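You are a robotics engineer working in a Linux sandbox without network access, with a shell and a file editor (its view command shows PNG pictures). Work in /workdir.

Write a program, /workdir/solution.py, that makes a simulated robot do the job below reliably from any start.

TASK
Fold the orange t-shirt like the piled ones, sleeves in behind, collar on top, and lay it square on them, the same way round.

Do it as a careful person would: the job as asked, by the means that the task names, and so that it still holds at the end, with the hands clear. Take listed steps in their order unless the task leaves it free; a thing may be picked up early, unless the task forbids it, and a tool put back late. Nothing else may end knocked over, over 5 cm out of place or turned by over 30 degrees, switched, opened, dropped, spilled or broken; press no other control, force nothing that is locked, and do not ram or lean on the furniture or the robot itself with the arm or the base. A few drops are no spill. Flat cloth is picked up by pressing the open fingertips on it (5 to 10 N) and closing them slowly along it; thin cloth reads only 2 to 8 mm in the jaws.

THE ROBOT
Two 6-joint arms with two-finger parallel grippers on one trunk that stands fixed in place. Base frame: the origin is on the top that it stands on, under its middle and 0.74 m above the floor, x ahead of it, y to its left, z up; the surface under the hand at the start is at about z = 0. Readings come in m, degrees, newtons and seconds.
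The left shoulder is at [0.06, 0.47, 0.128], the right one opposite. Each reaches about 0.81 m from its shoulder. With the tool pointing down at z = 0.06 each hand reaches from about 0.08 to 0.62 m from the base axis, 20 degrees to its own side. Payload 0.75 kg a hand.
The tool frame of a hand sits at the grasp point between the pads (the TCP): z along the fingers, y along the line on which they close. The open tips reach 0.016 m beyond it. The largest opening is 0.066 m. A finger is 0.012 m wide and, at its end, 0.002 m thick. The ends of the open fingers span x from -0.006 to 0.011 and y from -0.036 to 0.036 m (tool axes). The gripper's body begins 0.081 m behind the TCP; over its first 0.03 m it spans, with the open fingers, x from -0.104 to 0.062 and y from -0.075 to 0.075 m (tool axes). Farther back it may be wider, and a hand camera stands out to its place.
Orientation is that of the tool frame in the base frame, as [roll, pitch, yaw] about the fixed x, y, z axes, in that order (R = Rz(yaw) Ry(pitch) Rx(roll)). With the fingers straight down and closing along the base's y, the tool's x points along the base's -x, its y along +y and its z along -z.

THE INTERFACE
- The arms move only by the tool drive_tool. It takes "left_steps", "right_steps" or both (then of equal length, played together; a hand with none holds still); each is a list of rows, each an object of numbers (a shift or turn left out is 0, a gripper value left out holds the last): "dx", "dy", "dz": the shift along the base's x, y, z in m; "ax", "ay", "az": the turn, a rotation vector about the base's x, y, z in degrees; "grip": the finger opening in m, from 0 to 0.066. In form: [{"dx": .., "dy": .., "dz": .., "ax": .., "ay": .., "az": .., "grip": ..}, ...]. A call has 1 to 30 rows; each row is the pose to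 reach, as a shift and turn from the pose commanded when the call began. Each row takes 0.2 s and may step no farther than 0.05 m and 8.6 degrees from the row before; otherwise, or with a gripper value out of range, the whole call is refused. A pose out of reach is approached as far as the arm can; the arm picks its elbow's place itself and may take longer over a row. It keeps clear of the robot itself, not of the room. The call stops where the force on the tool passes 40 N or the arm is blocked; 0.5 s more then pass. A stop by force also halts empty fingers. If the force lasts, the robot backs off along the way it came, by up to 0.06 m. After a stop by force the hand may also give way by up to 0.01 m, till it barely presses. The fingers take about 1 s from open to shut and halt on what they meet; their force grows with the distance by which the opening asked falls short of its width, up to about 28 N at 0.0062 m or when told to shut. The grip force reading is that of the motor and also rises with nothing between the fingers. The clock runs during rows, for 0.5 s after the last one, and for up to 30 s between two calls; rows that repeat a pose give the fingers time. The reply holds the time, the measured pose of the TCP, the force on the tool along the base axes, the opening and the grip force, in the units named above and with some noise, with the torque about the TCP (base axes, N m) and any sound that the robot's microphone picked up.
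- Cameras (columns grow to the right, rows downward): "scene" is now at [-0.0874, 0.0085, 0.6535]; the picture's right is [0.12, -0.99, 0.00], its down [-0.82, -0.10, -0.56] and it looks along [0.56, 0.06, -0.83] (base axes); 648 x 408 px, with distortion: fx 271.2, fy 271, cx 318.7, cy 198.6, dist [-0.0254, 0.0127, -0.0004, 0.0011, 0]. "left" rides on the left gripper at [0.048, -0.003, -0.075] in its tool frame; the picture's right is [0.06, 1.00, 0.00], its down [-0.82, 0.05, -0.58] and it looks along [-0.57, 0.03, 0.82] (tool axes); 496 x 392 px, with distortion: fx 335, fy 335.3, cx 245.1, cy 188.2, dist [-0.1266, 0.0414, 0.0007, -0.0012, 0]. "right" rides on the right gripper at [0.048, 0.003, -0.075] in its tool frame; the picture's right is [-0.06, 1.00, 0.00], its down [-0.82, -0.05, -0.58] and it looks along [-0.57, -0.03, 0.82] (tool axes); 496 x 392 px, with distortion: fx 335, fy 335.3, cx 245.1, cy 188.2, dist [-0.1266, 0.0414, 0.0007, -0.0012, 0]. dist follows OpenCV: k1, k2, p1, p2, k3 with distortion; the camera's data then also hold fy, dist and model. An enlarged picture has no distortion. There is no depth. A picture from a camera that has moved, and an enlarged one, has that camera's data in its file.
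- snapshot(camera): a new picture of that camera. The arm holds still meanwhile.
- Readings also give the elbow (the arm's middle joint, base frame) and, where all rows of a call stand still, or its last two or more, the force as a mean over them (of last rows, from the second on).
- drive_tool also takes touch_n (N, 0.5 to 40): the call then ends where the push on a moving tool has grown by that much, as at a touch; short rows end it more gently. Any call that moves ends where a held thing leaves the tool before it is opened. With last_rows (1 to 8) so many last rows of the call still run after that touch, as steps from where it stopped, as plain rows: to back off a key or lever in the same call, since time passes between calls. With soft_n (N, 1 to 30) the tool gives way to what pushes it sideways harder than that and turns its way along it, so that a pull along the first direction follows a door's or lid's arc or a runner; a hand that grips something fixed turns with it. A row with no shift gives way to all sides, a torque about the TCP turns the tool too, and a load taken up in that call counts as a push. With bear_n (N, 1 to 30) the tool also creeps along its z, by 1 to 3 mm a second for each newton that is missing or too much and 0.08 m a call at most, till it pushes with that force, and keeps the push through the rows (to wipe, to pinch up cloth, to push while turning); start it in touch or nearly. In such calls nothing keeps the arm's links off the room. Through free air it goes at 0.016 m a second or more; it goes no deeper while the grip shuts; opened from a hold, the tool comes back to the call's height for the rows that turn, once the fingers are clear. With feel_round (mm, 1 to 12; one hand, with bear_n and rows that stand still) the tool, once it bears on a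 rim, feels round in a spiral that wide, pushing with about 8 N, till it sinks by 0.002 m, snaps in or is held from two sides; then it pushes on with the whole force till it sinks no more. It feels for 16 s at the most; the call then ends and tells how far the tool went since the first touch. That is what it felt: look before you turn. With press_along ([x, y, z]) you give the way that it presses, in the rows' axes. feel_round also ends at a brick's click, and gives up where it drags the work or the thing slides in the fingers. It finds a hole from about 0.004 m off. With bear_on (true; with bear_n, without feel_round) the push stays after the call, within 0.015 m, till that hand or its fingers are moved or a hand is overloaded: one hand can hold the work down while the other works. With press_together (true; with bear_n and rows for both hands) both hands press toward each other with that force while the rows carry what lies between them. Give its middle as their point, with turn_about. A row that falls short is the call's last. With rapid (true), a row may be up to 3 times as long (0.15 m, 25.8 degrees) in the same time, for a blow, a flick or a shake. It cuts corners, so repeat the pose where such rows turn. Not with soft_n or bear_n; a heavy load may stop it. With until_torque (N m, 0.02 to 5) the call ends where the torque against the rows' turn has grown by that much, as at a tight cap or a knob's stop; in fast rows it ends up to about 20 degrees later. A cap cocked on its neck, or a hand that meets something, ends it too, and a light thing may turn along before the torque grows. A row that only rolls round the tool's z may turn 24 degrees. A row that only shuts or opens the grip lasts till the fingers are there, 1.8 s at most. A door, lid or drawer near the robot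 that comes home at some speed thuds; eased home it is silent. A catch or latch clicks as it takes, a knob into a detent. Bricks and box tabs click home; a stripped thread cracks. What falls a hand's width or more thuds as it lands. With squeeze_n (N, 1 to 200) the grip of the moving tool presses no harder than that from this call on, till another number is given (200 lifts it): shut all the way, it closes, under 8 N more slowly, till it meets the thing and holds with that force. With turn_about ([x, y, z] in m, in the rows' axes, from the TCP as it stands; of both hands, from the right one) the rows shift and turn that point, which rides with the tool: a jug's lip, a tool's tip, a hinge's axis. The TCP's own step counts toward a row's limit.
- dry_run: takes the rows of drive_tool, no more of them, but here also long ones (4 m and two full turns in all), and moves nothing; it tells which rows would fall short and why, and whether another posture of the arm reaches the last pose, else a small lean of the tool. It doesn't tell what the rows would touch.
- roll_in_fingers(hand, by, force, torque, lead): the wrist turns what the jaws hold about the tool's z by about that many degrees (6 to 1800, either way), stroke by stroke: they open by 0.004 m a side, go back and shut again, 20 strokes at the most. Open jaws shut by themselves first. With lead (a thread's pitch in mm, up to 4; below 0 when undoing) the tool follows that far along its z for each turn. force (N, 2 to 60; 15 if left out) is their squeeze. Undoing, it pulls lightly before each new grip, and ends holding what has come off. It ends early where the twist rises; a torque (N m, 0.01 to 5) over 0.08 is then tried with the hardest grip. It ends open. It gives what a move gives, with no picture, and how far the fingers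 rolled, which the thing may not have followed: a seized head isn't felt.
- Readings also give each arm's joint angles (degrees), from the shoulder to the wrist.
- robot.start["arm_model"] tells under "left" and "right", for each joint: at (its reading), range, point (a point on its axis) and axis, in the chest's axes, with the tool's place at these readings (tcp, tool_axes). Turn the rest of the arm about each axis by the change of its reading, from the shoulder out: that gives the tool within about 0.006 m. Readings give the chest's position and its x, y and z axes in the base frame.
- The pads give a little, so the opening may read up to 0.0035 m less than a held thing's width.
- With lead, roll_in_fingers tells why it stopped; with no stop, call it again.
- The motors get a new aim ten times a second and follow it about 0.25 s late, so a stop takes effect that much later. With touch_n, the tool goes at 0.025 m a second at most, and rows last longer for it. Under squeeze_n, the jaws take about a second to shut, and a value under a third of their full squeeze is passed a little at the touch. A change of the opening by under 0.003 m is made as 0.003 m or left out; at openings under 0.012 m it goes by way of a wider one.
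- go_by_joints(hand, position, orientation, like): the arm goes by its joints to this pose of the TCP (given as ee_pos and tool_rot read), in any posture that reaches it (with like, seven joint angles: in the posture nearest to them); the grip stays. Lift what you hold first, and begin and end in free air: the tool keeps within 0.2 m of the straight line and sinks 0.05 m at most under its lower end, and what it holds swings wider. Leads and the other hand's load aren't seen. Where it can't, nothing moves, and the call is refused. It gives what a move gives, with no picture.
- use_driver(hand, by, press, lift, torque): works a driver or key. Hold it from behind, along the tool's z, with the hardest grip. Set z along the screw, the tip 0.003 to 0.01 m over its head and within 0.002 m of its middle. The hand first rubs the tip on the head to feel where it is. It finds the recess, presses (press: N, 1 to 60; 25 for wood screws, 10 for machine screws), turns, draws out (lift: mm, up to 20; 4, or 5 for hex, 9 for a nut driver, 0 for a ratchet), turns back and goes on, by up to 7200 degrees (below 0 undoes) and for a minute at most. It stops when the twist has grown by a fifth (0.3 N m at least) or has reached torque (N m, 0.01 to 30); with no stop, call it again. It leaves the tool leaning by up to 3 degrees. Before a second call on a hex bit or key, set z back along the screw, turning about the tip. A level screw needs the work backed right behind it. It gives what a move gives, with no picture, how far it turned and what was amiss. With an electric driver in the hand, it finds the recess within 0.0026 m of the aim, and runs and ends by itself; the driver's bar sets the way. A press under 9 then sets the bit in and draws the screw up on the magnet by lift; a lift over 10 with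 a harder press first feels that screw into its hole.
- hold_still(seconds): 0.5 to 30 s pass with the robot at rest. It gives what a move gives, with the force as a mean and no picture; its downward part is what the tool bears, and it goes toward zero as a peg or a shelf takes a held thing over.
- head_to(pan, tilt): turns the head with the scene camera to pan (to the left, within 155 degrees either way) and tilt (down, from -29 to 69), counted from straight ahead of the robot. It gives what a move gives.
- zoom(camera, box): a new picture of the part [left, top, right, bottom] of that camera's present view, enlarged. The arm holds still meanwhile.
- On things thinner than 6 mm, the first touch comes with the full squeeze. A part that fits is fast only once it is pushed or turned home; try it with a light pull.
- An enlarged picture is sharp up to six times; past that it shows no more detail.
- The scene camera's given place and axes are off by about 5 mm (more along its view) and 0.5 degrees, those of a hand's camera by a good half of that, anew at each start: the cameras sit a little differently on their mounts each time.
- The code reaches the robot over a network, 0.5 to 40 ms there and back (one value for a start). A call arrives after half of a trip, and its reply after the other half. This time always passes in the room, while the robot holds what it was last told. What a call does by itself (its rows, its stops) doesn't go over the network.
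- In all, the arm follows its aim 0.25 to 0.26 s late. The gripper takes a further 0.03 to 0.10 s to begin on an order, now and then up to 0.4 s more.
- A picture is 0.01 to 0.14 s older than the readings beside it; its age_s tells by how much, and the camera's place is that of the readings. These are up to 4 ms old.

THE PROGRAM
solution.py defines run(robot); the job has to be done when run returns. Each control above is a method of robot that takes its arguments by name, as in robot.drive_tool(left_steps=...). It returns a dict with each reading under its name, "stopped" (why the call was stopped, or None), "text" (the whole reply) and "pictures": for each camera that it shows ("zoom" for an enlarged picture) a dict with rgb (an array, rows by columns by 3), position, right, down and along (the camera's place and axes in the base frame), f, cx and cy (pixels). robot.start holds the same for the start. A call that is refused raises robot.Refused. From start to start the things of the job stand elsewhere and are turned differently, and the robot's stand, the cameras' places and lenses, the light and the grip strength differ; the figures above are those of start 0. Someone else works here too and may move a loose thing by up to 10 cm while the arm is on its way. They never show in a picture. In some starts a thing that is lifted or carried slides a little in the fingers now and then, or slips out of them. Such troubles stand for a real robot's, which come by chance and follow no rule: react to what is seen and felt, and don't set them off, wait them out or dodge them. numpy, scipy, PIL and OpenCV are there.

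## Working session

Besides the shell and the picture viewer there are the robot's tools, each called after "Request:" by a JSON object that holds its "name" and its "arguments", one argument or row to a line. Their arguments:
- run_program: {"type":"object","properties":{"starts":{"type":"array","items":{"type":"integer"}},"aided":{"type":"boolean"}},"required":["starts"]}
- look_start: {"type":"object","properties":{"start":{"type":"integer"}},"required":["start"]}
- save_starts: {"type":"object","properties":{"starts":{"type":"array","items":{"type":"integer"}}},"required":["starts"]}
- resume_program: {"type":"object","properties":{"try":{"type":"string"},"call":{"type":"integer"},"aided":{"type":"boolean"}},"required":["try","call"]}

Start 0 reads:
t: 0.0
left_ee_pos: [0.3758, 0.1815, 0.2108]
left_tool_rot: [179.4, -0.6, 179.8]
left_wrist_force: [-0.4, 0.5, -0.1]
left_wrist_torque: [-0.01, 0.0, 0.02]
left_width: 0.0661
left_gripper_force: 0.1
left_joint angles: [42.4, 14.1, 0.0, 74.8, 0.0, 92.0, 42.2]
left_elbow: [0.1559, 0.3819, 0.4051]
right_ee_pos: [0.323, -0.1391, 0.2104]
right_tool_rot: [-179.3, -0.7, -179.7]
right_wrist_force: [0.5, 0.5, -0.9]
right_wrist_torque: [0.03, 0.03, 0.02]
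right_width: 0.0661
right_gripper_force: 0.0
right_joint angles: [51.5, 13.1, 0.0, 76.2, 0.1, 91.6, 51.1]
right_elbow: [0.139, -0.371, 0.407]
chest position: [-0.0002, 0.0, 0.1278]
chest axes: [[1.0, 0.0, 0.0], [0.0, 1.0, 0.0], [0.0, 0.0, 1.0]]
head pan, tilt: [6.6, 55.9]
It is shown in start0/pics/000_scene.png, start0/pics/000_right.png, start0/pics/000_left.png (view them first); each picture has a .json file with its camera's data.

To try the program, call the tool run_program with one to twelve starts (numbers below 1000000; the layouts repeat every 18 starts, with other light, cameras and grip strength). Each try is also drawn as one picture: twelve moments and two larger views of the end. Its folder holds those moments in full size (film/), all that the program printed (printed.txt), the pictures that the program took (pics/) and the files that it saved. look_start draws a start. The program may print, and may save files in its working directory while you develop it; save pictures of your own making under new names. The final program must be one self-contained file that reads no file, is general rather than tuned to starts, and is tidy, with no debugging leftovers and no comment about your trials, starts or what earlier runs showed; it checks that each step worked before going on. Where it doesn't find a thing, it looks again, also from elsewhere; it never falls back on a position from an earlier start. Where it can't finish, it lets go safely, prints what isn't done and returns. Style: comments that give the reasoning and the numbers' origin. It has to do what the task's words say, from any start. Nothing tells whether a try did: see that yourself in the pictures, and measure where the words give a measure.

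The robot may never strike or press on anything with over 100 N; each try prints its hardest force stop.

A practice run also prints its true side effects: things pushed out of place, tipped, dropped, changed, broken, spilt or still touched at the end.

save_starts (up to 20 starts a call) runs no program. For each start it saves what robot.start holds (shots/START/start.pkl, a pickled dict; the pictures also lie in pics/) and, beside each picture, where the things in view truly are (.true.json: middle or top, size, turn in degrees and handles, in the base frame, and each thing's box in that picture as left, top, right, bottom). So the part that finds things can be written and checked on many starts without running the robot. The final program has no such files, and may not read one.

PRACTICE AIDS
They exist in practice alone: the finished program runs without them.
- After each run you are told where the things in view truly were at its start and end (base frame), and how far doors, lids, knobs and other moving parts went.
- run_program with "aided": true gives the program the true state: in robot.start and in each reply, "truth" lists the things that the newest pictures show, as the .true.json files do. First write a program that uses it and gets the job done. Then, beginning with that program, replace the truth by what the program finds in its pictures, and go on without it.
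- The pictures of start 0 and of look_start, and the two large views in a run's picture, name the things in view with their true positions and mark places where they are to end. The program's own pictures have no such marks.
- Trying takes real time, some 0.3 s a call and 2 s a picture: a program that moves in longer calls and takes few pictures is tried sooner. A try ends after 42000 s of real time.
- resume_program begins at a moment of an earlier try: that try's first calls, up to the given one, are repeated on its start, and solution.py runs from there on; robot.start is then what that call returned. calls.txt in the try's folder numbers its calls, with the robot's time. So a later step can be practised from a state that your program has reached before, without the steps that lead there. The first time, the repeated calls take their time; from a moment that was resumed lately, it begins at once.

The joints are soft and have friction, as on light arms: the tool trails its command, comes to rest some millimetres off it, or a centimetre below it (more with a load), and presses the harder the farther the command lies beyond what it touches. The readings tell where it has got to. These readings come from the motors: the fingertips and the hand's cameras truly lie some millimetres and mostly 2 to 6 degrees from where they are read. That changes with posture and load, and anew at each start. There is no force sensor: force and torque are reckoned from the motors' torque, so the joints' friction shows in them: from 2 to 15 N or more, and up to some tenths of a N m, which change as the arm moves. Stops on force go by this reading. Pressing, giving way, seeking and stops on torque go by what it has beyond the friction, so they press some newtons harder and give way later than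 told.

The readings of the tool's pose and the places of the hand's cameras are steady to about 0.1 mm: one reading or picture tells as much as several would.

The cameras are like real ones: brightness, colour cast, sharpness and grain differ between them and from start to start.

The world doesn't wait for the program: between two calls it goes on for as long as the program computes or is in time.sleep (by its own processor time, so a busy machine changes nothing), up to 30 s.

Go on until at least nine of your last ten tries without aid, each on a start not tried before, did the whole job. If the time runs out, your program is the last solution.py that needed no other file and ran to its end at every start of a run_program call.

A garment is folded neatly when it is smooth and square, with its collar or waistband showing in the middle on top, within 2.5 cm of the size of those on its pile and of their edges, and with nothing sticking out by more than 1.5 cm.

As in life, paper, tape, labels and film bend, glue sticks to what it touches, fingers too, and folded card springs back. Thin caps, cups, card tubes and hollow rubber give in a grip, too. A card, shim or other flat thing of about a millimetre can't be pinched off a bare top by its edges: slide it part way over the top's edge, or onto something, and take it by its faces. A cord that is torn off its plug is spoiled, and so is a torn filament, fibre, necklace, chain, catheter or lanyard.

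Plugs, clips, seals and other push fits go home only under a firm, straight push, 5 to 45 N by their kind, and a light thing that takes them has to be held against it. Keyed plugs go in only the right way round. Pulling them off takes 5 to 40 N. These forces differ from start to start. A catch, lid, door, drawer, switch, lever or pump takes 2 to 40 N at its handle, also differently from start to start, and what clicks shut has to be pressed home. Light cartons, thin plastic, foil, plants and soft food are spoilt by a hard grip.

```bash
cd /workdir; ls -laR . | head -50; cat start0/pics/*.json; nproc; free -g; python3 -V; pip list 2>/dev/null | head -50
```

```text
.:
total 16
drwxr-xr-x  4 agent agent 4096 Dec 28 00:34 .
drwxr-xr-x 22 root  root  4096 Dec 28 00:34 ..
drwxr-xr-x  2 agent agent 4096 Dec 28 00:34 pics
drwxr-xr-x  3 agent agent 4096 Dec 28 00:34 start0

./pics:
total 8
drwxr-xr-x 2 agent agent 4096 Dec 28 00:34 .
drwxr-xr-x 4 agent agent 4096 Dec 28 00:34 ..

./start0:
total 12
drwxr-xr-x 3 agent agent 4096 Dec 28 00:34 .
drwxr-xr-x 4 agent agent 4096 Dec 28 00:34 ..
drwxr-xr-x 2 agent agent 4096 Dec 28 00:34 pics

./start0/pics:
total 840
drwxr-xr-x 2 agent agent   4096 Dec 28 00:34 .
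drwxr-xr-x 3 agent agent   4096 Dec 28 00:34 ..
-rw-r--r-- 1 agent agent    277 Jan  1  1970 000_left.json
-rw-r--r-- 1 agent agent 202710 Jan  1  1970 000_left.png
-rw-r--r-- 1 agent agent    280 Jan  1  1970 000_right.json
-rw-r--r-- 1 agent agent 241685 Jan  1  1970 000_right.png
-rw-r--r-- 1 agent agent    278 Jan  1  1970 000_scene.json
-rw-r--r-- 1 agent agent 385387 Jan  1  1970 000_scene.png
{"position": [0.3276, 0.1782, 0.2869], "right": [-0.0543, 0.9985, 0.0114], "down": [0.8223, 0.0383, 0.5677], "along": [0.5665, 0.0402, -0.8231], "f": 335.0, "cx": 245.1, "cy": 188.2, "fy": 335.3, "dist": [-0.1266, 0.0414, 0.0007, -0.0012, 0], "model": "radial", "age_s": 0.049}{"position": [0.2762, -0.1348, 0.2867], "right": [0.0556, 0.9984, -0.0118], "down": [0.8235, -0.0392, 0.5661], "along": [0.5647, -0.0411, -0.8243], "f": 335.0, "cx": 245.1, "cy": 188.2, "fy": 335.3, "dist": [-0.1266, 0.0414, 0.0007, -0.0012, 0], "model": "radial", "age_s": 0.035}{"position": [-0.0874, 0.0085, 0.6535], "right": [0.1156, -0.9933, 0.0], "down": [-0.8229, -0.0958, -0.5601], "along": [0.5564, 0.0648, -0.8284], "f": 271.2, "cx": 318.7, "cy": 198.6, "fy": 271.0, "dist": [-0.0254, 0.0127, -0.0004, 0.0011, 0], "model": "radial", "age_s": 0.054}2
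               total        used        free      shared  buff/cache   available
Mem:               3           0           3           0           0           3
Swap:              0           0           0
Python 3.13.15
```

View /workdir/start0/pics/000_scene.png

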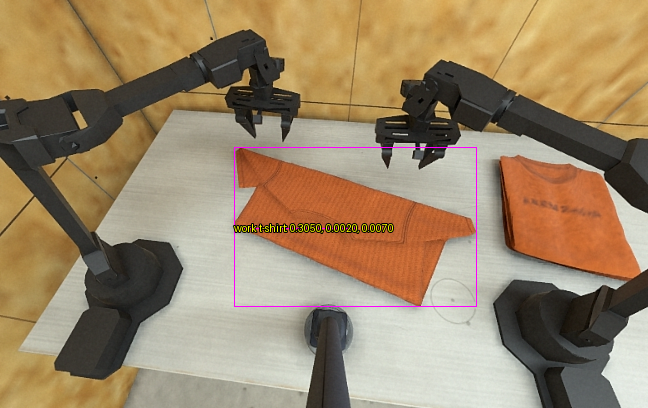

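View /workdir/start0/pics/000_left.png

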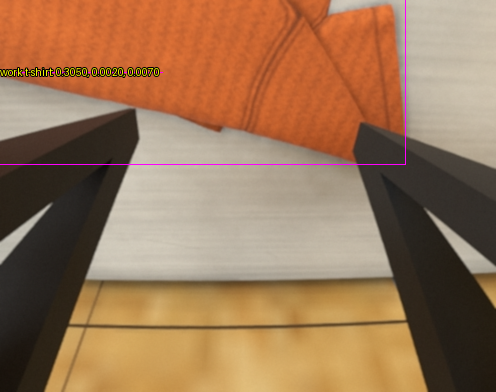

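View /workdir/start0/pics/000_right.png

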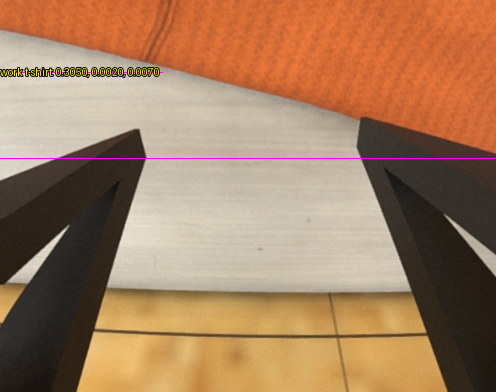

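Request:
{"name": "save_starts", "arguments": {
  "starts": [0,1,2,3,4,5,6,7,8,9,10,11,12,13,14,15,16,17]
}}

```text
shots/0: start.pkl, pics/000_scene.true.json, pics/000_right.true.json, pics/000_left.true.json
shots/1: start.pkl, pics/000_scene.true.json, pics/000_right.true.json, pics/000_left.true.json
shots/2: start.pkl, pics/000_scene.true.json, pics/000_right.true.json, pics/000_left.true.json
shots/3: start.pkl, pics/000_scene.true.json, pics/000_right.true.json, pics/000_left.true.json
shots/4: start.pkl, pics/000_scene.true.json, pics/000_right.true.json, pics/000_left.true.json
shots/5: start.pkl, pics/000_scene.true.json, pics/000_right.true.json, pics/000_left.true.json
shots/6: start.pkl, pics/000_scene.true.json, pics/000_right.true.json, pics/000_left.true.json
shots/7: start.pkl, pics/000_scene.true.json, pics/000_right.true.json, pics/000_left.true.json
shots/8: start.pkl, pics/000_scene.true.json, pics/000_right.true.json, pics/000_left.true.json
shots/9: start.pkl, pics/000_scene.true.json, pics/000_right.true.json, pics/000_left.true.json
shots/10: start.pkl, pics/000_scene.true.json, pics/000_right.true.json, pics/000_left.true.json
shots/11: start.pkl, pics/000_scene.true.json, pics/000_right.true.json, pics/000_left.true.json
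shots/12: start.pkl, pics/000_scene.true.json, pics/000_right.true.json, pics/000_left.true.json
shots/13: start.pkl, pics/000_scene.true.json, pics/000_right.true.json, pics/000_left.true.json
shots/14: start.pkl, pics/000_scene.true.json, pics/000_right.true.json, pics/000_left.true.json
shots/15: start.pkl, pics/000_scene.true.json, pics/000_right.true.json, pics/000_left.true.json
shots/16: start.pkl, pics/000_scene.true.json, pics/000_right.true.json, pics/000_left.true.json
shots/17: start.pkl, pics/000_scene.true.json, pics/000_right.true.json, pics/000_left.true.json
```

Request:
{"name": "look_start", "arguments": {
  "start": 1
}}

```text
t: 0.0
left_ee_pos: [0.3364, 0.1042, 0.2107]
left_tool_rot: [179.3, -0.5, 179.7]
left_wrist_force: [0.5, 0.3, 0.4]
left_wrist_torque: [0.02, -0.02, 0.02]
left_width: 0.066
left_gripper_force: 0.0
left_joint angles: [52.9, 20.9, 0.0, 64.7, 0.0, 95.3, 52.6]
left_elbow: [0.158, 0.3399, 0.3871]
right_ee_pos: [0.3543, -0.2198, 0.2114]
right_tool_rot: [-179.6, -0.7, -179.7]
right_wrist_force: [-0.3, 0.0, -0.6]
right_wrist_torque: [-0.02, -0.03, -0.02]
right_width: 0.066
right_gripper_force: 0.0
right_joint angles: [40.3, 5.8, 0.0, 86.0, 0.2, 89.0, 39.9]
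right_elbow: [0.128, -0.4119, 0.4201]
chest position: [0.0001, 0.0001, 0.1281]
chest axes: [[1.0, 0.0, 0.0], [0.0, 1.0, 0.0], [0.0, 0.0, 1.0]]
head pan, tilt: [-13.3, 49.8]
pictures: runs/002_start1/pics/000_scene.png, runs/002_start1/pics/000_right.png, runs/002_start1/pics/000_left.png
```

```bash
cd /workdir; ls shots/0 shots/0/pics; cat shots/0/pics/*.true.json; echo; for i in $(seq 0 17); do cat shots/$i/pics/000_scene.true.json; echo; done
python3 -c "
import pickle
d=pickle.load(open('shots/0/start.pkl','rb'))
for k,v in d.items():
    if k=='pictures':
        for c,p in v.items(): print(c,{a:(b if a!='rgb' else b.shape) for a,b in p.items()})
    else: print(k,v)
"
python3 -c "
import cv2,scipy,numpy,PIL; print(cv2.__version__,scipy.__version__,numpy.__version__,PIL.__version__)"
python3 -c "import matplotlib" ; python3 -c "import mujoco"; python3 -c "import skimage"; which gcc g++ cc

```

```text
shots/0:
pics
start.pkl

shots/0/pics:
000_left.json
000_left.png
000_left.true.json
000_right.json
000_right.png
000_right.true.json
000_scene.json
000_scene.png
000_scene.true.json
{"time_s": 0.0, "things": [{"name": "work t-shirt", "centre": [0.305, 0.002, 0.007], "corners": [[0.234, 0.274, 0.014], [0.075, -0.2, 0.01], [0.32, -0.353, 0.007], [0.504, 0.348, 0.002]], "top_z": 0.03, "own_corners": [[0.471, 0.162, 0.002], [0.259, -0.288, 0.002], [0.268, -0.342, 0.008], [0.506, 0.33, 0.018]], "lies_open": 0.46, "neck": [0.261, 0.04, 0.01], "box": [-23, -21, 405, 164]}]}{"time_s": 0.0, "things": [{"name": "work t-shirt", "centre": [0.305, 0.002, 0.007], "corners": [[0.234, 0.274, 0.014], [0.075, -0.2, 0.01], [0.32, -0.353, 0.007], [0.504, 0.348, 0.002]], "top_z": 0.03, "own_corners": [[0.471, 0.162, 0.002], [0.259, -0.288, 0.002], [0.268, -0.342, 0.008], [0.506, 0.33, 0.018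]], "lies_open": 0.46, "neck": [0.261, 0.04, 0.01], "box": [-23, -17, 512, 158]}]}{"time_s": 0.0, "things": [{"name": "work t-shirt", "centre": [0.305, 0.002, 0.007], "corners": [[0.234, 0.274, 0.014], [0.075, -0.2, 0.01], [0.32, -0.353, 0.007], [0.504, 0.348, 0.002]], "top_z": 0.03, "own_corners": [[0.471, 0.162, 0.002], [0.259, -0.288, 0.002], [0.268, -0.342, 0.008], [0.506, 0.33, 0.018]], "lies_open": 0.46, "neck": [0.261, 0.04, 0.01], "box": [234, 147, 476, 306]}]}
{"time_s": 0.0, "things": [{"name": "work t-shirt", "centre": [0.305, 0.002, 0.007], "corners": [[0.234, 0.274, 0.014], [0.075, -0.2, 0.01], [0.32, -0.353, 0.007], [0.504, 0.348, 0.002]], "top_z": 0.03, "own_corners": [[0.471, 0.162, 0.002], [0.259, -0.288, 0.002], [0.268, -0.342, 0.008], [0.506, 0.33, 0.018]], "lies_open": 0.46, "neck": [0.261, 0.04, 0.01], "box": [234, 147, 476, 306]}]}
{"time_s": 0.0, "things": [{"name": "work t-shirt", "centre": [0.359, -0.02, 0.007], "corners": [[0.248, 0.239, 0.014], [0.161, -0.253, 0.01], [0.426, -0.369, 0.007], [0.505, 0.352, 0.002]], "top_z": 0.03, "own_corners": [[0.499, 0.163, 0.002], [0.356, -0.313, 0.002], [0.373, -0.365, 0.008], [0.509, 0.335, 0.018]], "lies_open": 0.45, "neck": [0.309, 0.012, 0.01], "box": [158, 191, 401, 289]}]}
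{"time_s": 0.0, "things": [{"name": "work t-shirt", "centre": [0.353, 0.044, 0.007], "corners": [[0.404, 0.44, 0.002], [0.182, 0.268, 0.014], [0.218, -0.231, 0.01], [0.503, -0.278, 0.007]], "top_z": 0.03, "own_corners": [[0.444, 0.255, 0.002], [0.422, -0.241, 0.002], [0.451, -0.287, 0.008], [0.412, 0.424, 0.018]], "lies_open": 0.46, "neck": [0.297, 0.062, 0.01], "box": [247, 120, 481, 235]}]}
{"time_s": 0.0, "things": [{"name": "work t-shirt", "centre": [0.417, -0.065, 0.007], "corners": [[0.331, 0.204, 0.014], [0.198, -0.278, 0.01], [0.45, -0.419, 0.007], [0.598, 0.291, 0.002]], "top_z": 0.03, "own_corners": [[0.574, 0.104, 0.002], [0.386, -0.357, 0.002], [0.398, -0.41, 0.008], [0.599, 0.273, 0.018]], "lies_open": 0.46, "neck": [0.37, -0.029, 0.01], "box": [237, 175, 472, 298]}, {"name": "folded work t-shirt", "centre": [0.452, -0.654, 0.029], "size": [0.286, 0.372, 0.02], "yaw": -80.0, "tilt": 0, "foot_top_z": [0.02, 0.039], "box": [478, 171, 643, 273]}, {"name": "folded work t-shirt", "centre": [0.468, -0.65, 0.009], "size": [0.286, 0.372, 0.02], "yaw": -83.0, "tilt": 0, "foot_top_z": [-0.004, 0.022], "box": [477, 184, 636, 272]}]}
{"time_s": 0.0, "things": [{"name": "work t-shirt", "centre": [0.375, 0.038, 0.007], "corners": [[0.262, 0.296, 0.014], [0.179, -0.197, 0.01], [0.445, -0.311, 0.007], [0.518, 0.411, 0.002]], "top_z": 0.03, "own_corners": [[0.514, 0.222, 0.002], [0.375, -0.256, 0.002], [0.392, -0.307, 0.008], [0.522, 0.393, 0.018]], "lies_open": 0.45, "neck": [0.325, 0.069, 0.01], "box": [164, 142, 435, 249]}]}
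{"time_s": 0.0, "things": [{"name": "work t-shirt", "centre": [0.447, 0.18, 0.007], "corners": [[0.312, 0.427, 0.014], [0.272, -0.071, 0.01], [0.547, -0.161, 0.007], [0.557, 0.564, 0.002]], "top_z": 0.03, "own_corners": [[0.569, 0.375, 0.002], [0.472, -0.112, 0.002], [0.494, -0.162, 0.008], [0.562, 0.547, 0.018]], "lies_open": 0.46, "neck": [0.395, 0.206, 0.01], "box": [251, 51, 477, 191]}, {"name": "folded work t-shirt", "centre": [0.366, -0.402, 0.029], "size": [0.286, 0.372, 0.02], "yaw": -85.0, "tilt": 0, "foot_top_z": [0.02, 0.039], "box": [499, 140, 638, 297]}, {"name": "folded work t-shirt", "centre": [0.383, -0.403, 0.009], "size": [0.286, 0.372, 0.02], "yaw": -87.0, "tilt": 0, "foot_top_z": [-0.004, 0.022], "box": [494, 165, 627, 298]}]}
{"time_s": 0.0, "things": [{"name": "work t-shirt", "centre": [0.389, 0.047, 0.007], "corners": [[0.342, 0.325, 0.014], [0.142, -0.133, 0.01], [0.372, -0.308, 0.007], [0.618, 0.374, 0.002]], "top_z": 0.03, "own_corners": [[0.567, 0.191, 0.002], [0.317, -0.238, 0.002], [0.321, -0.292, 0.008], [0.618, 0.356, 0.018]], "lies_open": 0.46, "neck": [0.348, 0.089, 0.01], "box": [211, 130, 458, 292]}]}
{"time_s": 0.0, "things": [{"name": "work t-shirt", "centre": [0.364, -0.008, 0.007], "corners": [[0.335, 0.273, 0.014], [0.105, -0.171, 0.01], [0.323, -0.361, 0.007], [0.614, 0.304, 0.002]], "top_z": 0.03, "own_corners": [[0.552, 0.125, 0.002], [0.273, -0.287, 0.002], [0.274, -0.341, 0.008], [0.612, 0.286, 0.018]], "lies_open": 0.46, "neck": [0.326, 0.037, 0.01], "box": [144, 163, 406, 286]}]}
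{"time_s": 0.0, "things": [{"name": "work t-shirt", "centre": [0.433, -0.028, 0.007], "corners": [[0.473, 0.37, 0.002], [0.257, 0.192, 0.014], [0.305, -0.305, 0.01], [0.591, -0.346, 0.007]], "top_z": 0.03, "own_corners": [[0.519, 0.186, 0.002], [0.509, -0.311, 0.002], [0.54, -0.356, 0.008], [0.482, 0.354, 0.018]], "lies_open": 0.46, "neck": [0.377, -0.011, 0.01], "box": [173, 206, 446, 320]}, {"name": "folded work t-shirt", "centre": [0.399, -0.583, 0.029], "size": [0.286, 0.372, 0.02], "yaw": -82.0, "tilt": 0, "foot_top_z": [0.02, 0.039], "box": [467, 202, 654, 328]}, {"name": "folded work t-shirt", "centre": [0.415, -0.58, 0.009], "size": [0.286, 0.372, 0.02], "yaw": -84.0, "tilt": 0, "foot_top_z": [-0.004, 0.022], "box": [467, 218, 649, 327]}]}
{"time_s": 0.0, "things": [{"name": "work t-shirt", "centre": [0.416, 0.057, 0.007], "corners": [[0.49, 0.45, 0.002], [0.259, 0.291, 0.014], [0.266, -0.209, 0.01], [0.548, -0.273, 0.007]], "top_z": 0.03, "own_corners": [[0.519, 0.263, 0.002], [0.469, -0.231, 0.002], [0.495, -0.279, 0.008], [0.497, 0.433, 0.018]], "lies_open": 0.46, "neck": [0.362, 0.079, 0.01], "box": [180, 157, 440, 246]}]}
{"time_s": 0.0, "things": [{"name": "work t-shirt", "centre": [0.364, 0.006, 0.007], "corners": [[0.333, 0.285, 0.014], [0.107, -0.16, 0.01], [0.327, -0.348, 0.007], [0.61, 0.319, 0.002]], "top_z": 0.03, "own_corners": [[0.551, 0.14, 0.002], [0.276, -0.274, 0.002], [0.277, -0.329, 0.008], [0.61, 0.301, 0.018]], "lies_open": 0.46, "neck": [0.325, 0.05, 0.01], "box": [250, 153, 481, 325]}]}
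{"time_s": 0.0, "things": [{"name": "work t-shirt", "centre": [0.371, -0.027, 0.007], "corners": [[0.288, 0.242, 0.014], [0.149, -0.238, 0.01], [0.399, -0.381, 0.007], [0.556, 0.327, 0.002]], "top_z": 0.03, "own_corners": [[0.53, 0.14, 0.002], [0.336, -0.319, 0.002], [0.348, -0.372, 0.008], [0.558, 0.309, 0.018]], "lies_open": 0.46, "neck": [0.325, 0.009, 0.01], "box": [138, 181, 429, 290]}]}
{"time_s": 0.0, "things": [{"name": "work t-shirt", "centre": [0.364, 0.026, 0.007], "corners": [[0.311, 0.303, 0.014], [0.121, -0.159, 0.01], [0.355, -0.329, 0.007], [0.586, 0.358, 0.002]], "top_z": 0.03, "own_corners": [[0.54, 0.175, 0.002], [0.299, -0.26, 0.002], [0.304, -0.314, 0.008], [0.586, 0.341, 0.018]], "lies_open": 0.46, "neck": [0.322, 0.067, 0.01], "box": [198, 189, 421, 318]}]}
{"time_s": 0.0, "things": [{"name": "work t-shirt", "centre": [0.364, -0.03, 0.007], "corners": [[0.35, 0.252, 0.014], [0.097, -0.179, 0.01], [0.305, -0.38, 0.007], [0.63, 0.268, 0.002]], "top_z": 0.03, "own_corners": [[0.559, 0.093, 0.002], [0.259, -0.304, 0.002], [0.257, -0.358, 0.008], [0.627, 0.25, 0.018]], "lies_open": 0.46, "neck": [0.328, 0.017, 0.01], "box": [203, 109, 471, 279]}]}
{"time_s": 0.0, "things": [{"name": "work t-shirt", "centre": [0.371, -0.044, 0.007], "corners": [[0.236, 0.203, 0.014], [0.196, -0.295, 0.01], [0.47, -0.385, 0.007], [0.481, 0.34, 0.002]], "top_z": 0.03, "own_corners": [[0.493, 0.151, 0.002], [0.396, -0.337, 0.002], [0.418, -0.386, 0.008], [0.486, 0.323, 0.018]], "lies_open": 0.45, "neck": [0.318, -0.018, 0.01], "box": [194, 87, 492, 198]}]}
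{"time_s": 0.0, "things": [{"name": "work t-shirt", "centre": [0.378, -0.024, 0.007], "corners": [[0.414, 0.373, 0.002], [0.199, 0.194, 0.014], [0.253, -0.303, 0.01], [0.54, -0.341, 0.007]], "top_z": 0.03, "own_corners": [[0.462, 0.191, 0.002], [0.457, -0.307, 0.002], [0.488, -0.352, 0.008], [0.423, 0.358, 0.018]], "lies_open": 0.46, "neck": [0.321, -0.008, 0.01], "box": [230, 126, 473, 209]}]}
{"time_s": 0.0, "things": [{"name": "work t-shirt", "centre": [0.365, -0.022, 0.007], "corners": [[0.358, 0.26, 0.014], [0.095, -0.166, 0.01], [0.299, -0.371, 0.007], [0.638, 0.27, 0.002]], "top_z": 0.03, "own_corners": [[0.563, 0.096, 0.002], [0.255, -0.294, 0.002], [0.252, -0.348, 0.008], [0.635, 0.252, 0.018]], "lies_open": 0.46, "neck": [0.331, 0.025, 0.01], "box": [247, 124, 475, 290]}]}
{"time_s": 0.0, "things": [{"name": "work t-shirt", "centre": [0.428, -0.031, 0.007], "corners": [[0.297, 0.219, 0.014], [0.249, -0.279, 0.01], [0.522, -0.373, 0.007], [0.543, 0.352, 0.002]], "top_z": 0.03, "own_corners": [[0.553, 0.163, 0.002], [0.449, -0.323, 0.002], [0.47, -0.373, 0.008], [0.549, 0.335, 0.018]], "lies_open": 0.45, "neck": [0.376, -0.003, 0.01], "box": [155, 140, 453, 240]}]}
stopped None
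text t: 0.0
left_ee_pos: [0.3758, 0.1815, 0.2108]
left_tool_rot: [179.4, -0.6, 179.8]
left_wrist_force: [-0.4, 0.5, -0.1]
left_wrist_torque: [-0.01, 0.0, 0.02]
left_width: 0.0661
left_gripper_force: 0.1
left_joint angles: [42.4, 14.1, 0.0, 74.8, 0.0, 92.0, 42.2]
left_elbow: [0.1559, 0.3819, 0.4051]
right_ee_pos: [0.323, -0.1391, 0.2104]
right_tool_rot: [-179.3, -0.7, -179.7]
right_wrist_force: [0.5, 0.5, -0.9]
right_wrist_torque: [0.03, 0.03, 0.02]
right_width: 0.0661
right_gripper_force: 0.0
right_joint angles: [51.5, 13.1, 0.0, 76.2, 0.1, 91.6, 51.1]
right_elbow: [0.139, -0.371, 0.407]
chest position: [-0.0002, 0.0, 0.1278]
chest axes: [[1.0, 0.0, 0.0], [0.0, 1.0, 0.0], [0.0, 0.0, 1.0]]
head pan, tilt: [6.6, 55.9]
t 0.0
left_ee_pos [0.3758, 0.1815, 0.2108]
left_tool_rot [179.4, -0.6, 179.8]
left_wrist_force [-0.4, 0.5, -0.1]
left_wrist_torque [-0.01, 0.0, 0.02]
left_width 0.0661
left_gripper_force 0.1
left_joint angles [42.4, 14.1, 0.0, 74.8, 0.0, 92.0, 42.2]
left_elbow [0.1559, 0.3819, 0.4051]
right_ee_pos [0.323, -0.1391, 0.2104]
right_tool_rot [-179.3, -0.7, -179.7]
right_wrist_force [0.5, 0.5, -0.9]
right_wrist_torque [0.03, 0.03, 0.02]
right_width 0.0661
right_gripper_force 0.0
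right_joint angles [51.5, 13.1, 0.0, 76.2, 0.1, 91.6, 51.1]
right_elbow [0.139, -0.371, 0.407]
chest position [-0.0002, 0.0, 0.1278]
chest axes [[1.0, 0.0, 0.0], [0.0, 1.0, 0.0], [0.0, 0.0, 1.0]]
head pan, tilt [6.6, 55.9]
scene {'position': array([-0.0874,  0.0085,  0.6535]), 'right': array([ 0.1156, -0.9933,  0.    ]), 'down': array([-0.8229, -0.0958, -0.5601]), 'along': array([ 0.5564,  0.0648, -0.8284]), 'f': 271.2, 'cx': 318.7, 'cy': 198.6, 'fy': 271.0, 'dist': array([-0.0254,  0.0127, -0.0004,  0.0011,  0.    ]), 'model': 'radial', 'age_s': 0.054, 'rgb': (408, 648, 3)}
right {'position': array([ 0.2762, -0.1348,  0.2867]), 'right': array([ 0.0556,  0.9984, -0.0118]), 'down': array([ 0.8235, -0.0392,  0.5661]), 'along': array([ 0.5647, -0.0411, -0.8243]), 'f': 335.0, 'cx': 245.1, 'cy': 188.2, 'fy': 335.3, 'dist': array([-0.1266,  0.0414,  0.0007, -0.0012,  0.    ]), 'model': 'radial', 'age_s': 0.035, 'rgb': (392, 496, 3)}
left {'position': array([0.3276, 0.1782, 0.2869]), 'right': array([-0.0543,  0.9985,  0.0114]), 'down': array([0.8223, 0.0383, 0.5677]), 'along': array([ 0.5665,  0.0402, -0.8231]), 'f': 335.0, 'cx': 245.1, 'cy': 188.2, 'fy': 335.3, 'dist': array([-0.1266,  0.0414,  0.0007, -0.0012,  0.    ]), 'model': 'radial', 'age_s': 0.049, 'rgb': (392, 496, 3)}
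arm_model {'left': {'at': [42.43, 14.06, 0.0, 74.79, -0.02, 92.0, 42.16], 'range': [[-175.0, 175.0], [-104.0, 70.0], [0.0, 0.0], [2.0, 178.0], [-175.0, 175.0], [-105.0, 126.0], [-175.0, 175.0]], 'point': [[0.06, 0.47, -0.048], [0.06, 0.47, 0.0], [0.06, 0.47, 0.0], [0.1564, 0.3818, 0.2766], [0.304, 0.2469, 0.2806], [0.3778, 0.1795, 0.2825], [0.3767, 0.1805, 0.1778]], 'axis': [[0.0, 0.0, -1.0], [0.6747, 0.7381, 0.0], [0.0, 0.0, 0.0], [0.6747, 0.7381, 0.0], [-0.7379, 0.6746, -0.0199], [0.6747, 0.7381, 0.0004], [0.0108, -0.0104, 0.9999]], 'slides': [False, False, False, False, False, False, False], 'tcp': [0.3757, 0.1815, 0.0828], 'tool_axes': [[-0.9999, 0.004, 0.01], [0.0041, 0.9999, 0.0103], [-0.01, 0.0104, -0.9999]]}, 'right': {'at': [51.47, 13.14, 0.0, 76.21, 0.15, 91.64, 51.09], 'range': [[-175.0, 175.0], [-104.0, 70.0], [0.0, 0.0], [2.0, 178.0], [-175.0, 175.0], [-105.0, 126.0], [-175.0, 175.0]], 'point': [[0.06, -0.47, -0.048], [0.06, -0.47, 0.0], [0.06, -0.47, 0.0], [0.1386, -0.3713, 0.2786], [0.2632, -0.2148, 0.2809], [0.3255, -0.1366, 0.2821], [0.3241, -0.1378, 0.1773]], 'axis': [[0.0, 0.0, 1.0], [-0.7823, 0.6229, 0.0], [0.0, 0.0, 0.0], [-0.7823, 0.6229, 0.0], [0.6228, 0.7823, 0.0114], [-0.7823, 0.6229, 0.0026], [-0.0127, -0.0118, -0.9998]], 'slides': [False, False, False, False, False, False, False], 'tcp': [0.323, -0.139, 0.0823], 'tool_axes': [[-0.9999, -0.0058, 0.012], [-0.0059, 0.9999, -0.0118], [-0.0119, -0.0118, -0.9999]]}}
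4.12.0 1.16.1 2.3.5 12.3.0Traceback (most recent call last):
  File "<string>", line 1, in <module>
    import matplotlib
ModuleNotFoundError: No module named 'matplotlib'
Traceback (most recent call last):
  File "<string>", line 1, in <module>
    import skimage
ModuleNotFoundError: No module named 'skimage'
which: no gcc in (/usr/local/sbin:/usr/local/bin:/usr/sbin:/usr/bin:/sbin:/bin)
which: no g++ in (/usr/local/sbin:/usr/local/bin:/usr/sbin:/usr/bin:/sbin:/bin)
which: no cc in (/usr/local/sbin:/usr/local/bin:/usr/sbin:/usr/bin:/sbin:/bin)
```

```bash
cd /workdir; mkdir -p dev view; cat > dev/mont.py <<'E'
import cv2,numpy as np,pickle
ims=[]
for i in range(18):
    d=pickle.load(open(f'shots/{i}/start.pkl','rb'))
    im=d['pictures']['scene']['rgb'][:,:,::-1].copy()
    im=cv2.resize(im,(648,408))
    cv2.putText(im,str(i),(5,25),0,0.9,(0,0,255),2)
    ims.append(im)
for k in range(3):
    s=ims[6*k:6*k+6]
    cv2.imwrite(f'view/m{k}.png',np.vstack([np.hstack(s[0:2]),np.hstack(s[2:4]),np.hstack(s[4:6])]))
E
python3 dev/mont.py
```

```text
(no output)
```

View /workdir/view/m0.png

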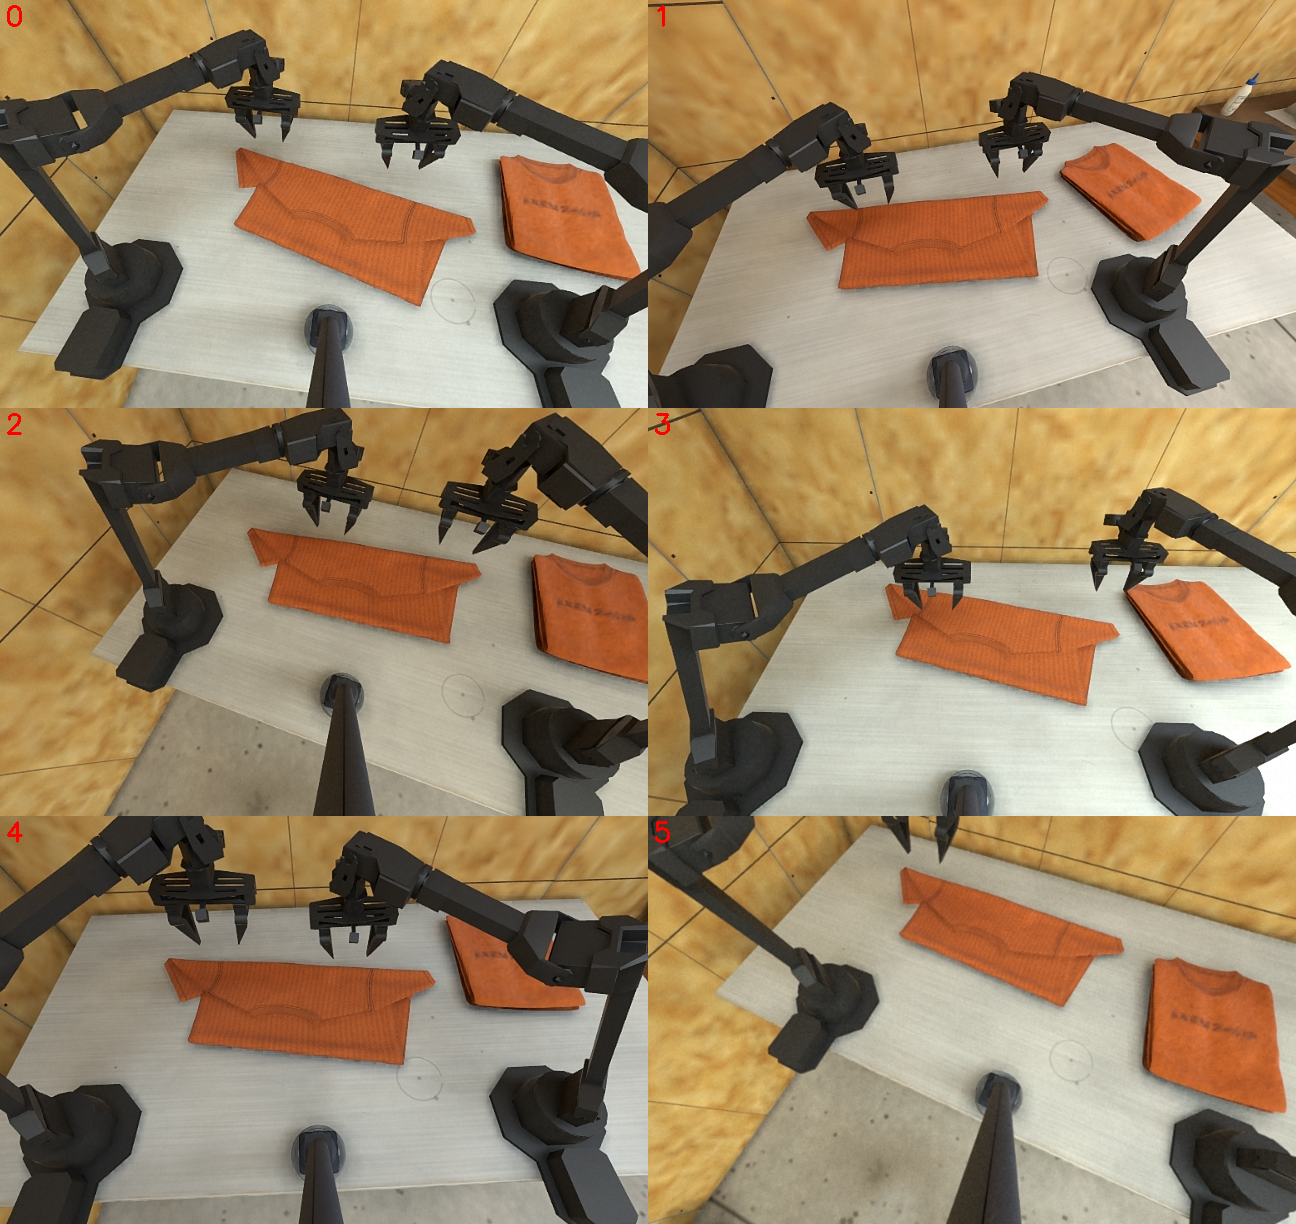

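View /workdir/view/m1.png

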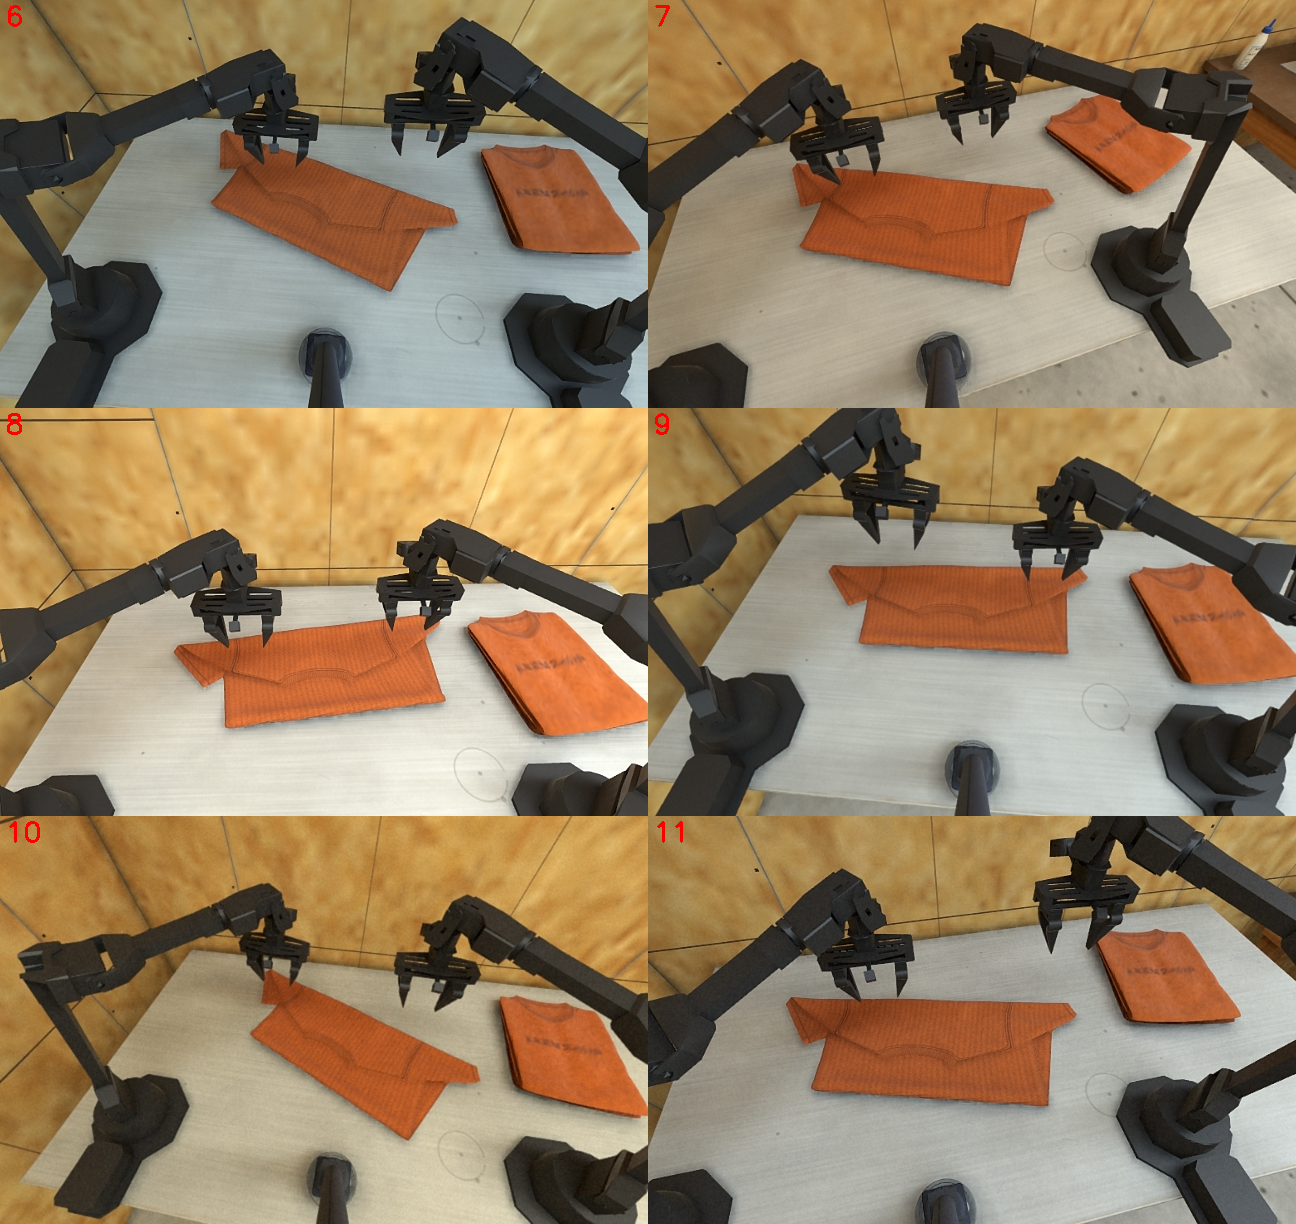

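View /workdir/view/m2.png

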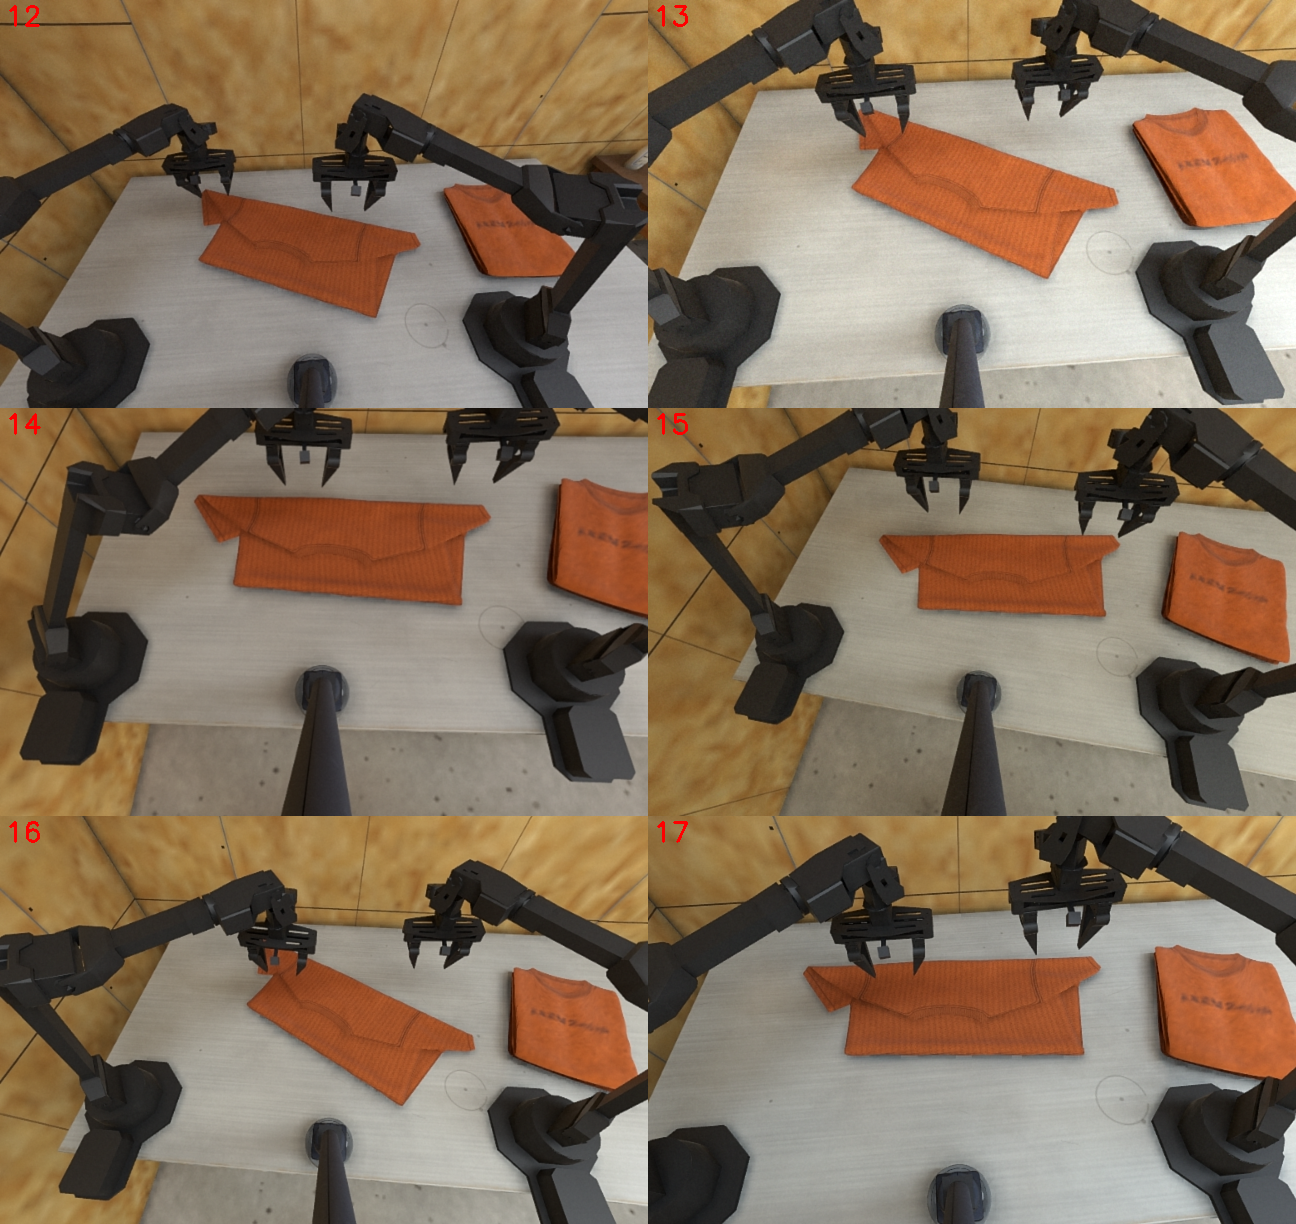

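```bash
cd /workdir; python3 -c "import mujoco; print(mujoco.__version__)"; python3 -m pip list 2>/dev/null | head -40
```

```text
3.10.0
```

```bash
cd /workdir; cat > solution.py <<'E'
import numpy as np, os, time
def run(robot):
    print(os.getcwd(), os.listdir('.'))
    s=robot.start
    def go(l,r,n):
        L=[dict(dx=l[0]*(i+1)/n,dy=l[1]*(i+1)/n,dz=l[2]*(i+1)/n) for i in range(n)]
        R=[dict(dx=r[0]*(i+1)/n,dy=r[1]*(i+1)/n,dz=r[2]*(i+1)/n) for i in range(n)]
        return robot.drive_tool(left_steps=L,right_steps=R)
    t=time.time()
    r=go(np.array([0.3,0.55,0.3])-s['left_ee_pos'],np.array([0.3,-0.3,0.35])-s['right_ee_pos'],12)
    print(time.time()-t); print(r['text']); print(r.keys(), r['pictures'].keys()); print(r.get('truth'))
    r=robot.head_to(pan=0,tilt=55); print(r['text'],r['pictures'].keys())
    r=robot.snapshot(camera='scene'); print(r['text'],r.get('truth'))
    r=robot.zoom(camera='scene',box=[190,130,470,320]); print(r['text'],{k:{a:(b if a!='rgb' else b.shape) for a,b in v.items()} for k,v in r['pictures'].items()})
    r=robot.zoom(camera='scene',box=[190,130,330,270])
    r=robot.zoom(camera='scene',box=[330,160,470,300])
    r=robot.head_to(pan=-50,tilt=45)
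    r=robot.snapshot(camera='scene'); print(r.get('truth'))
    r=robot.zoom(camera='scene',box=[220,100,430,280])
    r=robot.head_to(pan=50,tilt=45)
    r=robot.snapshot(camera='scene')
    print(time.time()-t)
E
```

```text
(no output)
```

Request:
{"name": "run_program", "arguments": {
  "starts": [0],
  "aided": true
}}

```text
start 0: the program ran to its end; ended at 8 s after 11 calls; force stops 0; side effects: none; picture: runs/003_start0/film.png
truly, at the start (base frame, m): work t-shirt middle [0.305, 0.002, 0.007], its own corners (two of the hem, then the upper outer ends) [[0.471, 0.162, 0.002], [0.259, -0.288, 0.002], [0.268, -0.342, 0.008], [0.506, 0.33, 0.018]], the middle of its top edge [0.261, 0.04, 0.01], 46% lying open
truly, at the end (base frame, m): work t-shirt middle [0.305, 0.002, 0.007], its own corners (two of the hem, then the upper outer ends) [[0.471, 0.162, 0.002], [0.259, -0.288, 0.002], [0.268, -0.342, 0.008], [0.506, 0.33, 0.018]], the middle of its top edge [0.261, 0.04, 0.01], 46% lying open; folded work t-shirt middle [0.38, -0.591, 0.029], turned -99.0 degrees
rners': [[0.234, 0.274, 0.014], [0.075, -0.2, 0.01], [0.32, -0.353, 0.007], [0.504, 0.348, 0.002]], 'top_z': 0.03, 'own_corners': [[0.471, 0.162, 0.002], [0.259, -0.288, 0.002], [0.268, -0.342, 0.008], [0.506, 0.33, 0.018]], 'lies_open': 0.46, 'neck': [0.261, 0.04, 0.01]}, {'name': 'folded work t-shirt', 'centre': [0.38, -0.591, 0.029], 'size': [0.286, 0.372, 0.02], 'yaw': -99.0, 'tilt': 0, 'foot_top_z': [0.02, 0.039]}]
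t: 4.1
left_ee_pos: [0.2979, 0.5482, 0.2994]
left_tool_rot: [-179.6, -0.4, 179.8]
left_wrist_force: [-1.1, 0.2, -1.6]
left_wrist_torque: [0.02, -0.08, 0.01]
left_width: 0.0661
left_gripper_force: 0.1
left_joint angles: [-18.4, -18.7, 0.0, 95.6, 0.3, 103.6, -18.6]
left_elbow: [0.0222, 0.457, 0.4309]
right_ee_pos: [0.3035, -0.2973, 0.3481]
right_tool_rot: [-179.4, -1.2, -179.7]
right_wrist_force: [0.5, 0.3, -1.0]
right_wrist_torque: [0.02, -0.02, -0.02]
right_width: 0.0661
right_gripper_force: 0.0
right_joint angles: [35.2, -6.3, 0.0, 73.8, 0.3, 113.9, 35.0]
right_elbow: [0.0809, -0.4549, 0.4331]
chest position: [-0.0002, 0.0, 0.1278]
chest axes: [[1.0, 0.0, 0.0], [0.0, 1.0, 0.0], [0.0, 0.0, 1.0]]
head pan, tilt: [0.0, 55.1] dict_keys([])
taken [{'name': 'work t-shirt', 'centre': [0.305, 0.002, 0.007], 'corners': [[0.234, 0.274, 0.014], [0.075, -0.2, 0.01], [0.32, -0.353, 0.007], [0.504, 0.348, 0.002]], 'top_z': 0.03, 'own_corners': [[0.471, 0.162, 0.002], [0.259, -0.288, 0.002], [0.268, -0.342, 0.008], [0.506, 0.33, 0.018]], 'lies_open': 0.46, 'neck': [0.261, 0.04, 0.01]}, {'name': 'folded work t-shirt', 'centre': [0.38, -0.591, 0.029], 'size': [0.286, 0.372, 0.02], 'yaw': -99.0, 'tilt': 0, 'foot_top_z': [0.02, 0.039]}]
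2.14 times; it has an f, cx and cy of its own {'zoom': {'position': array([-0.086 , -0.    ,  0.6546]), 'right': array([-8.e-04, -1.e+00,  0.e+00]), 'down': array([-8.201e-01,  7.000e-04, -5.722e-01]), 'along': array([ 5.722e-01, -5.000e-04, -8.201e-01]), 'f': 580.2, 'cx': 299.9, 'cy': 147.8, 'age_s': 0.049, 'rgb': (411, 648, 3)}}
[{'name': 'work t-shirt', 'centre': [0.305, 0.002, 0.007], 'corners': [[0.234, 0.274, 0.014], [0.075, -0.2, 0.01], [0.32, -0.353, 0.007], [0.504, 0.348, 0.002]], 'top_z': 0.03, 'own_corners': [[0.471, 0.162, 0.002], [0.259, -0.288, 0.002], [0.268, -0.342, 0.008], [0.506, 0.33, 0.018]], 'lies_open': 0.46, 'neck': [0.261, 0.04, 0.01]}, {'name': 'folded work t-shirt', 'centre': [0.38, -0.591, 0.029], 'size': [0.286, 0.372, 0.02], 'yaw': -99.0, 'tilt': 0, 'foot_top_z': [0.02, 0.039]}]
19.65329670906067
```

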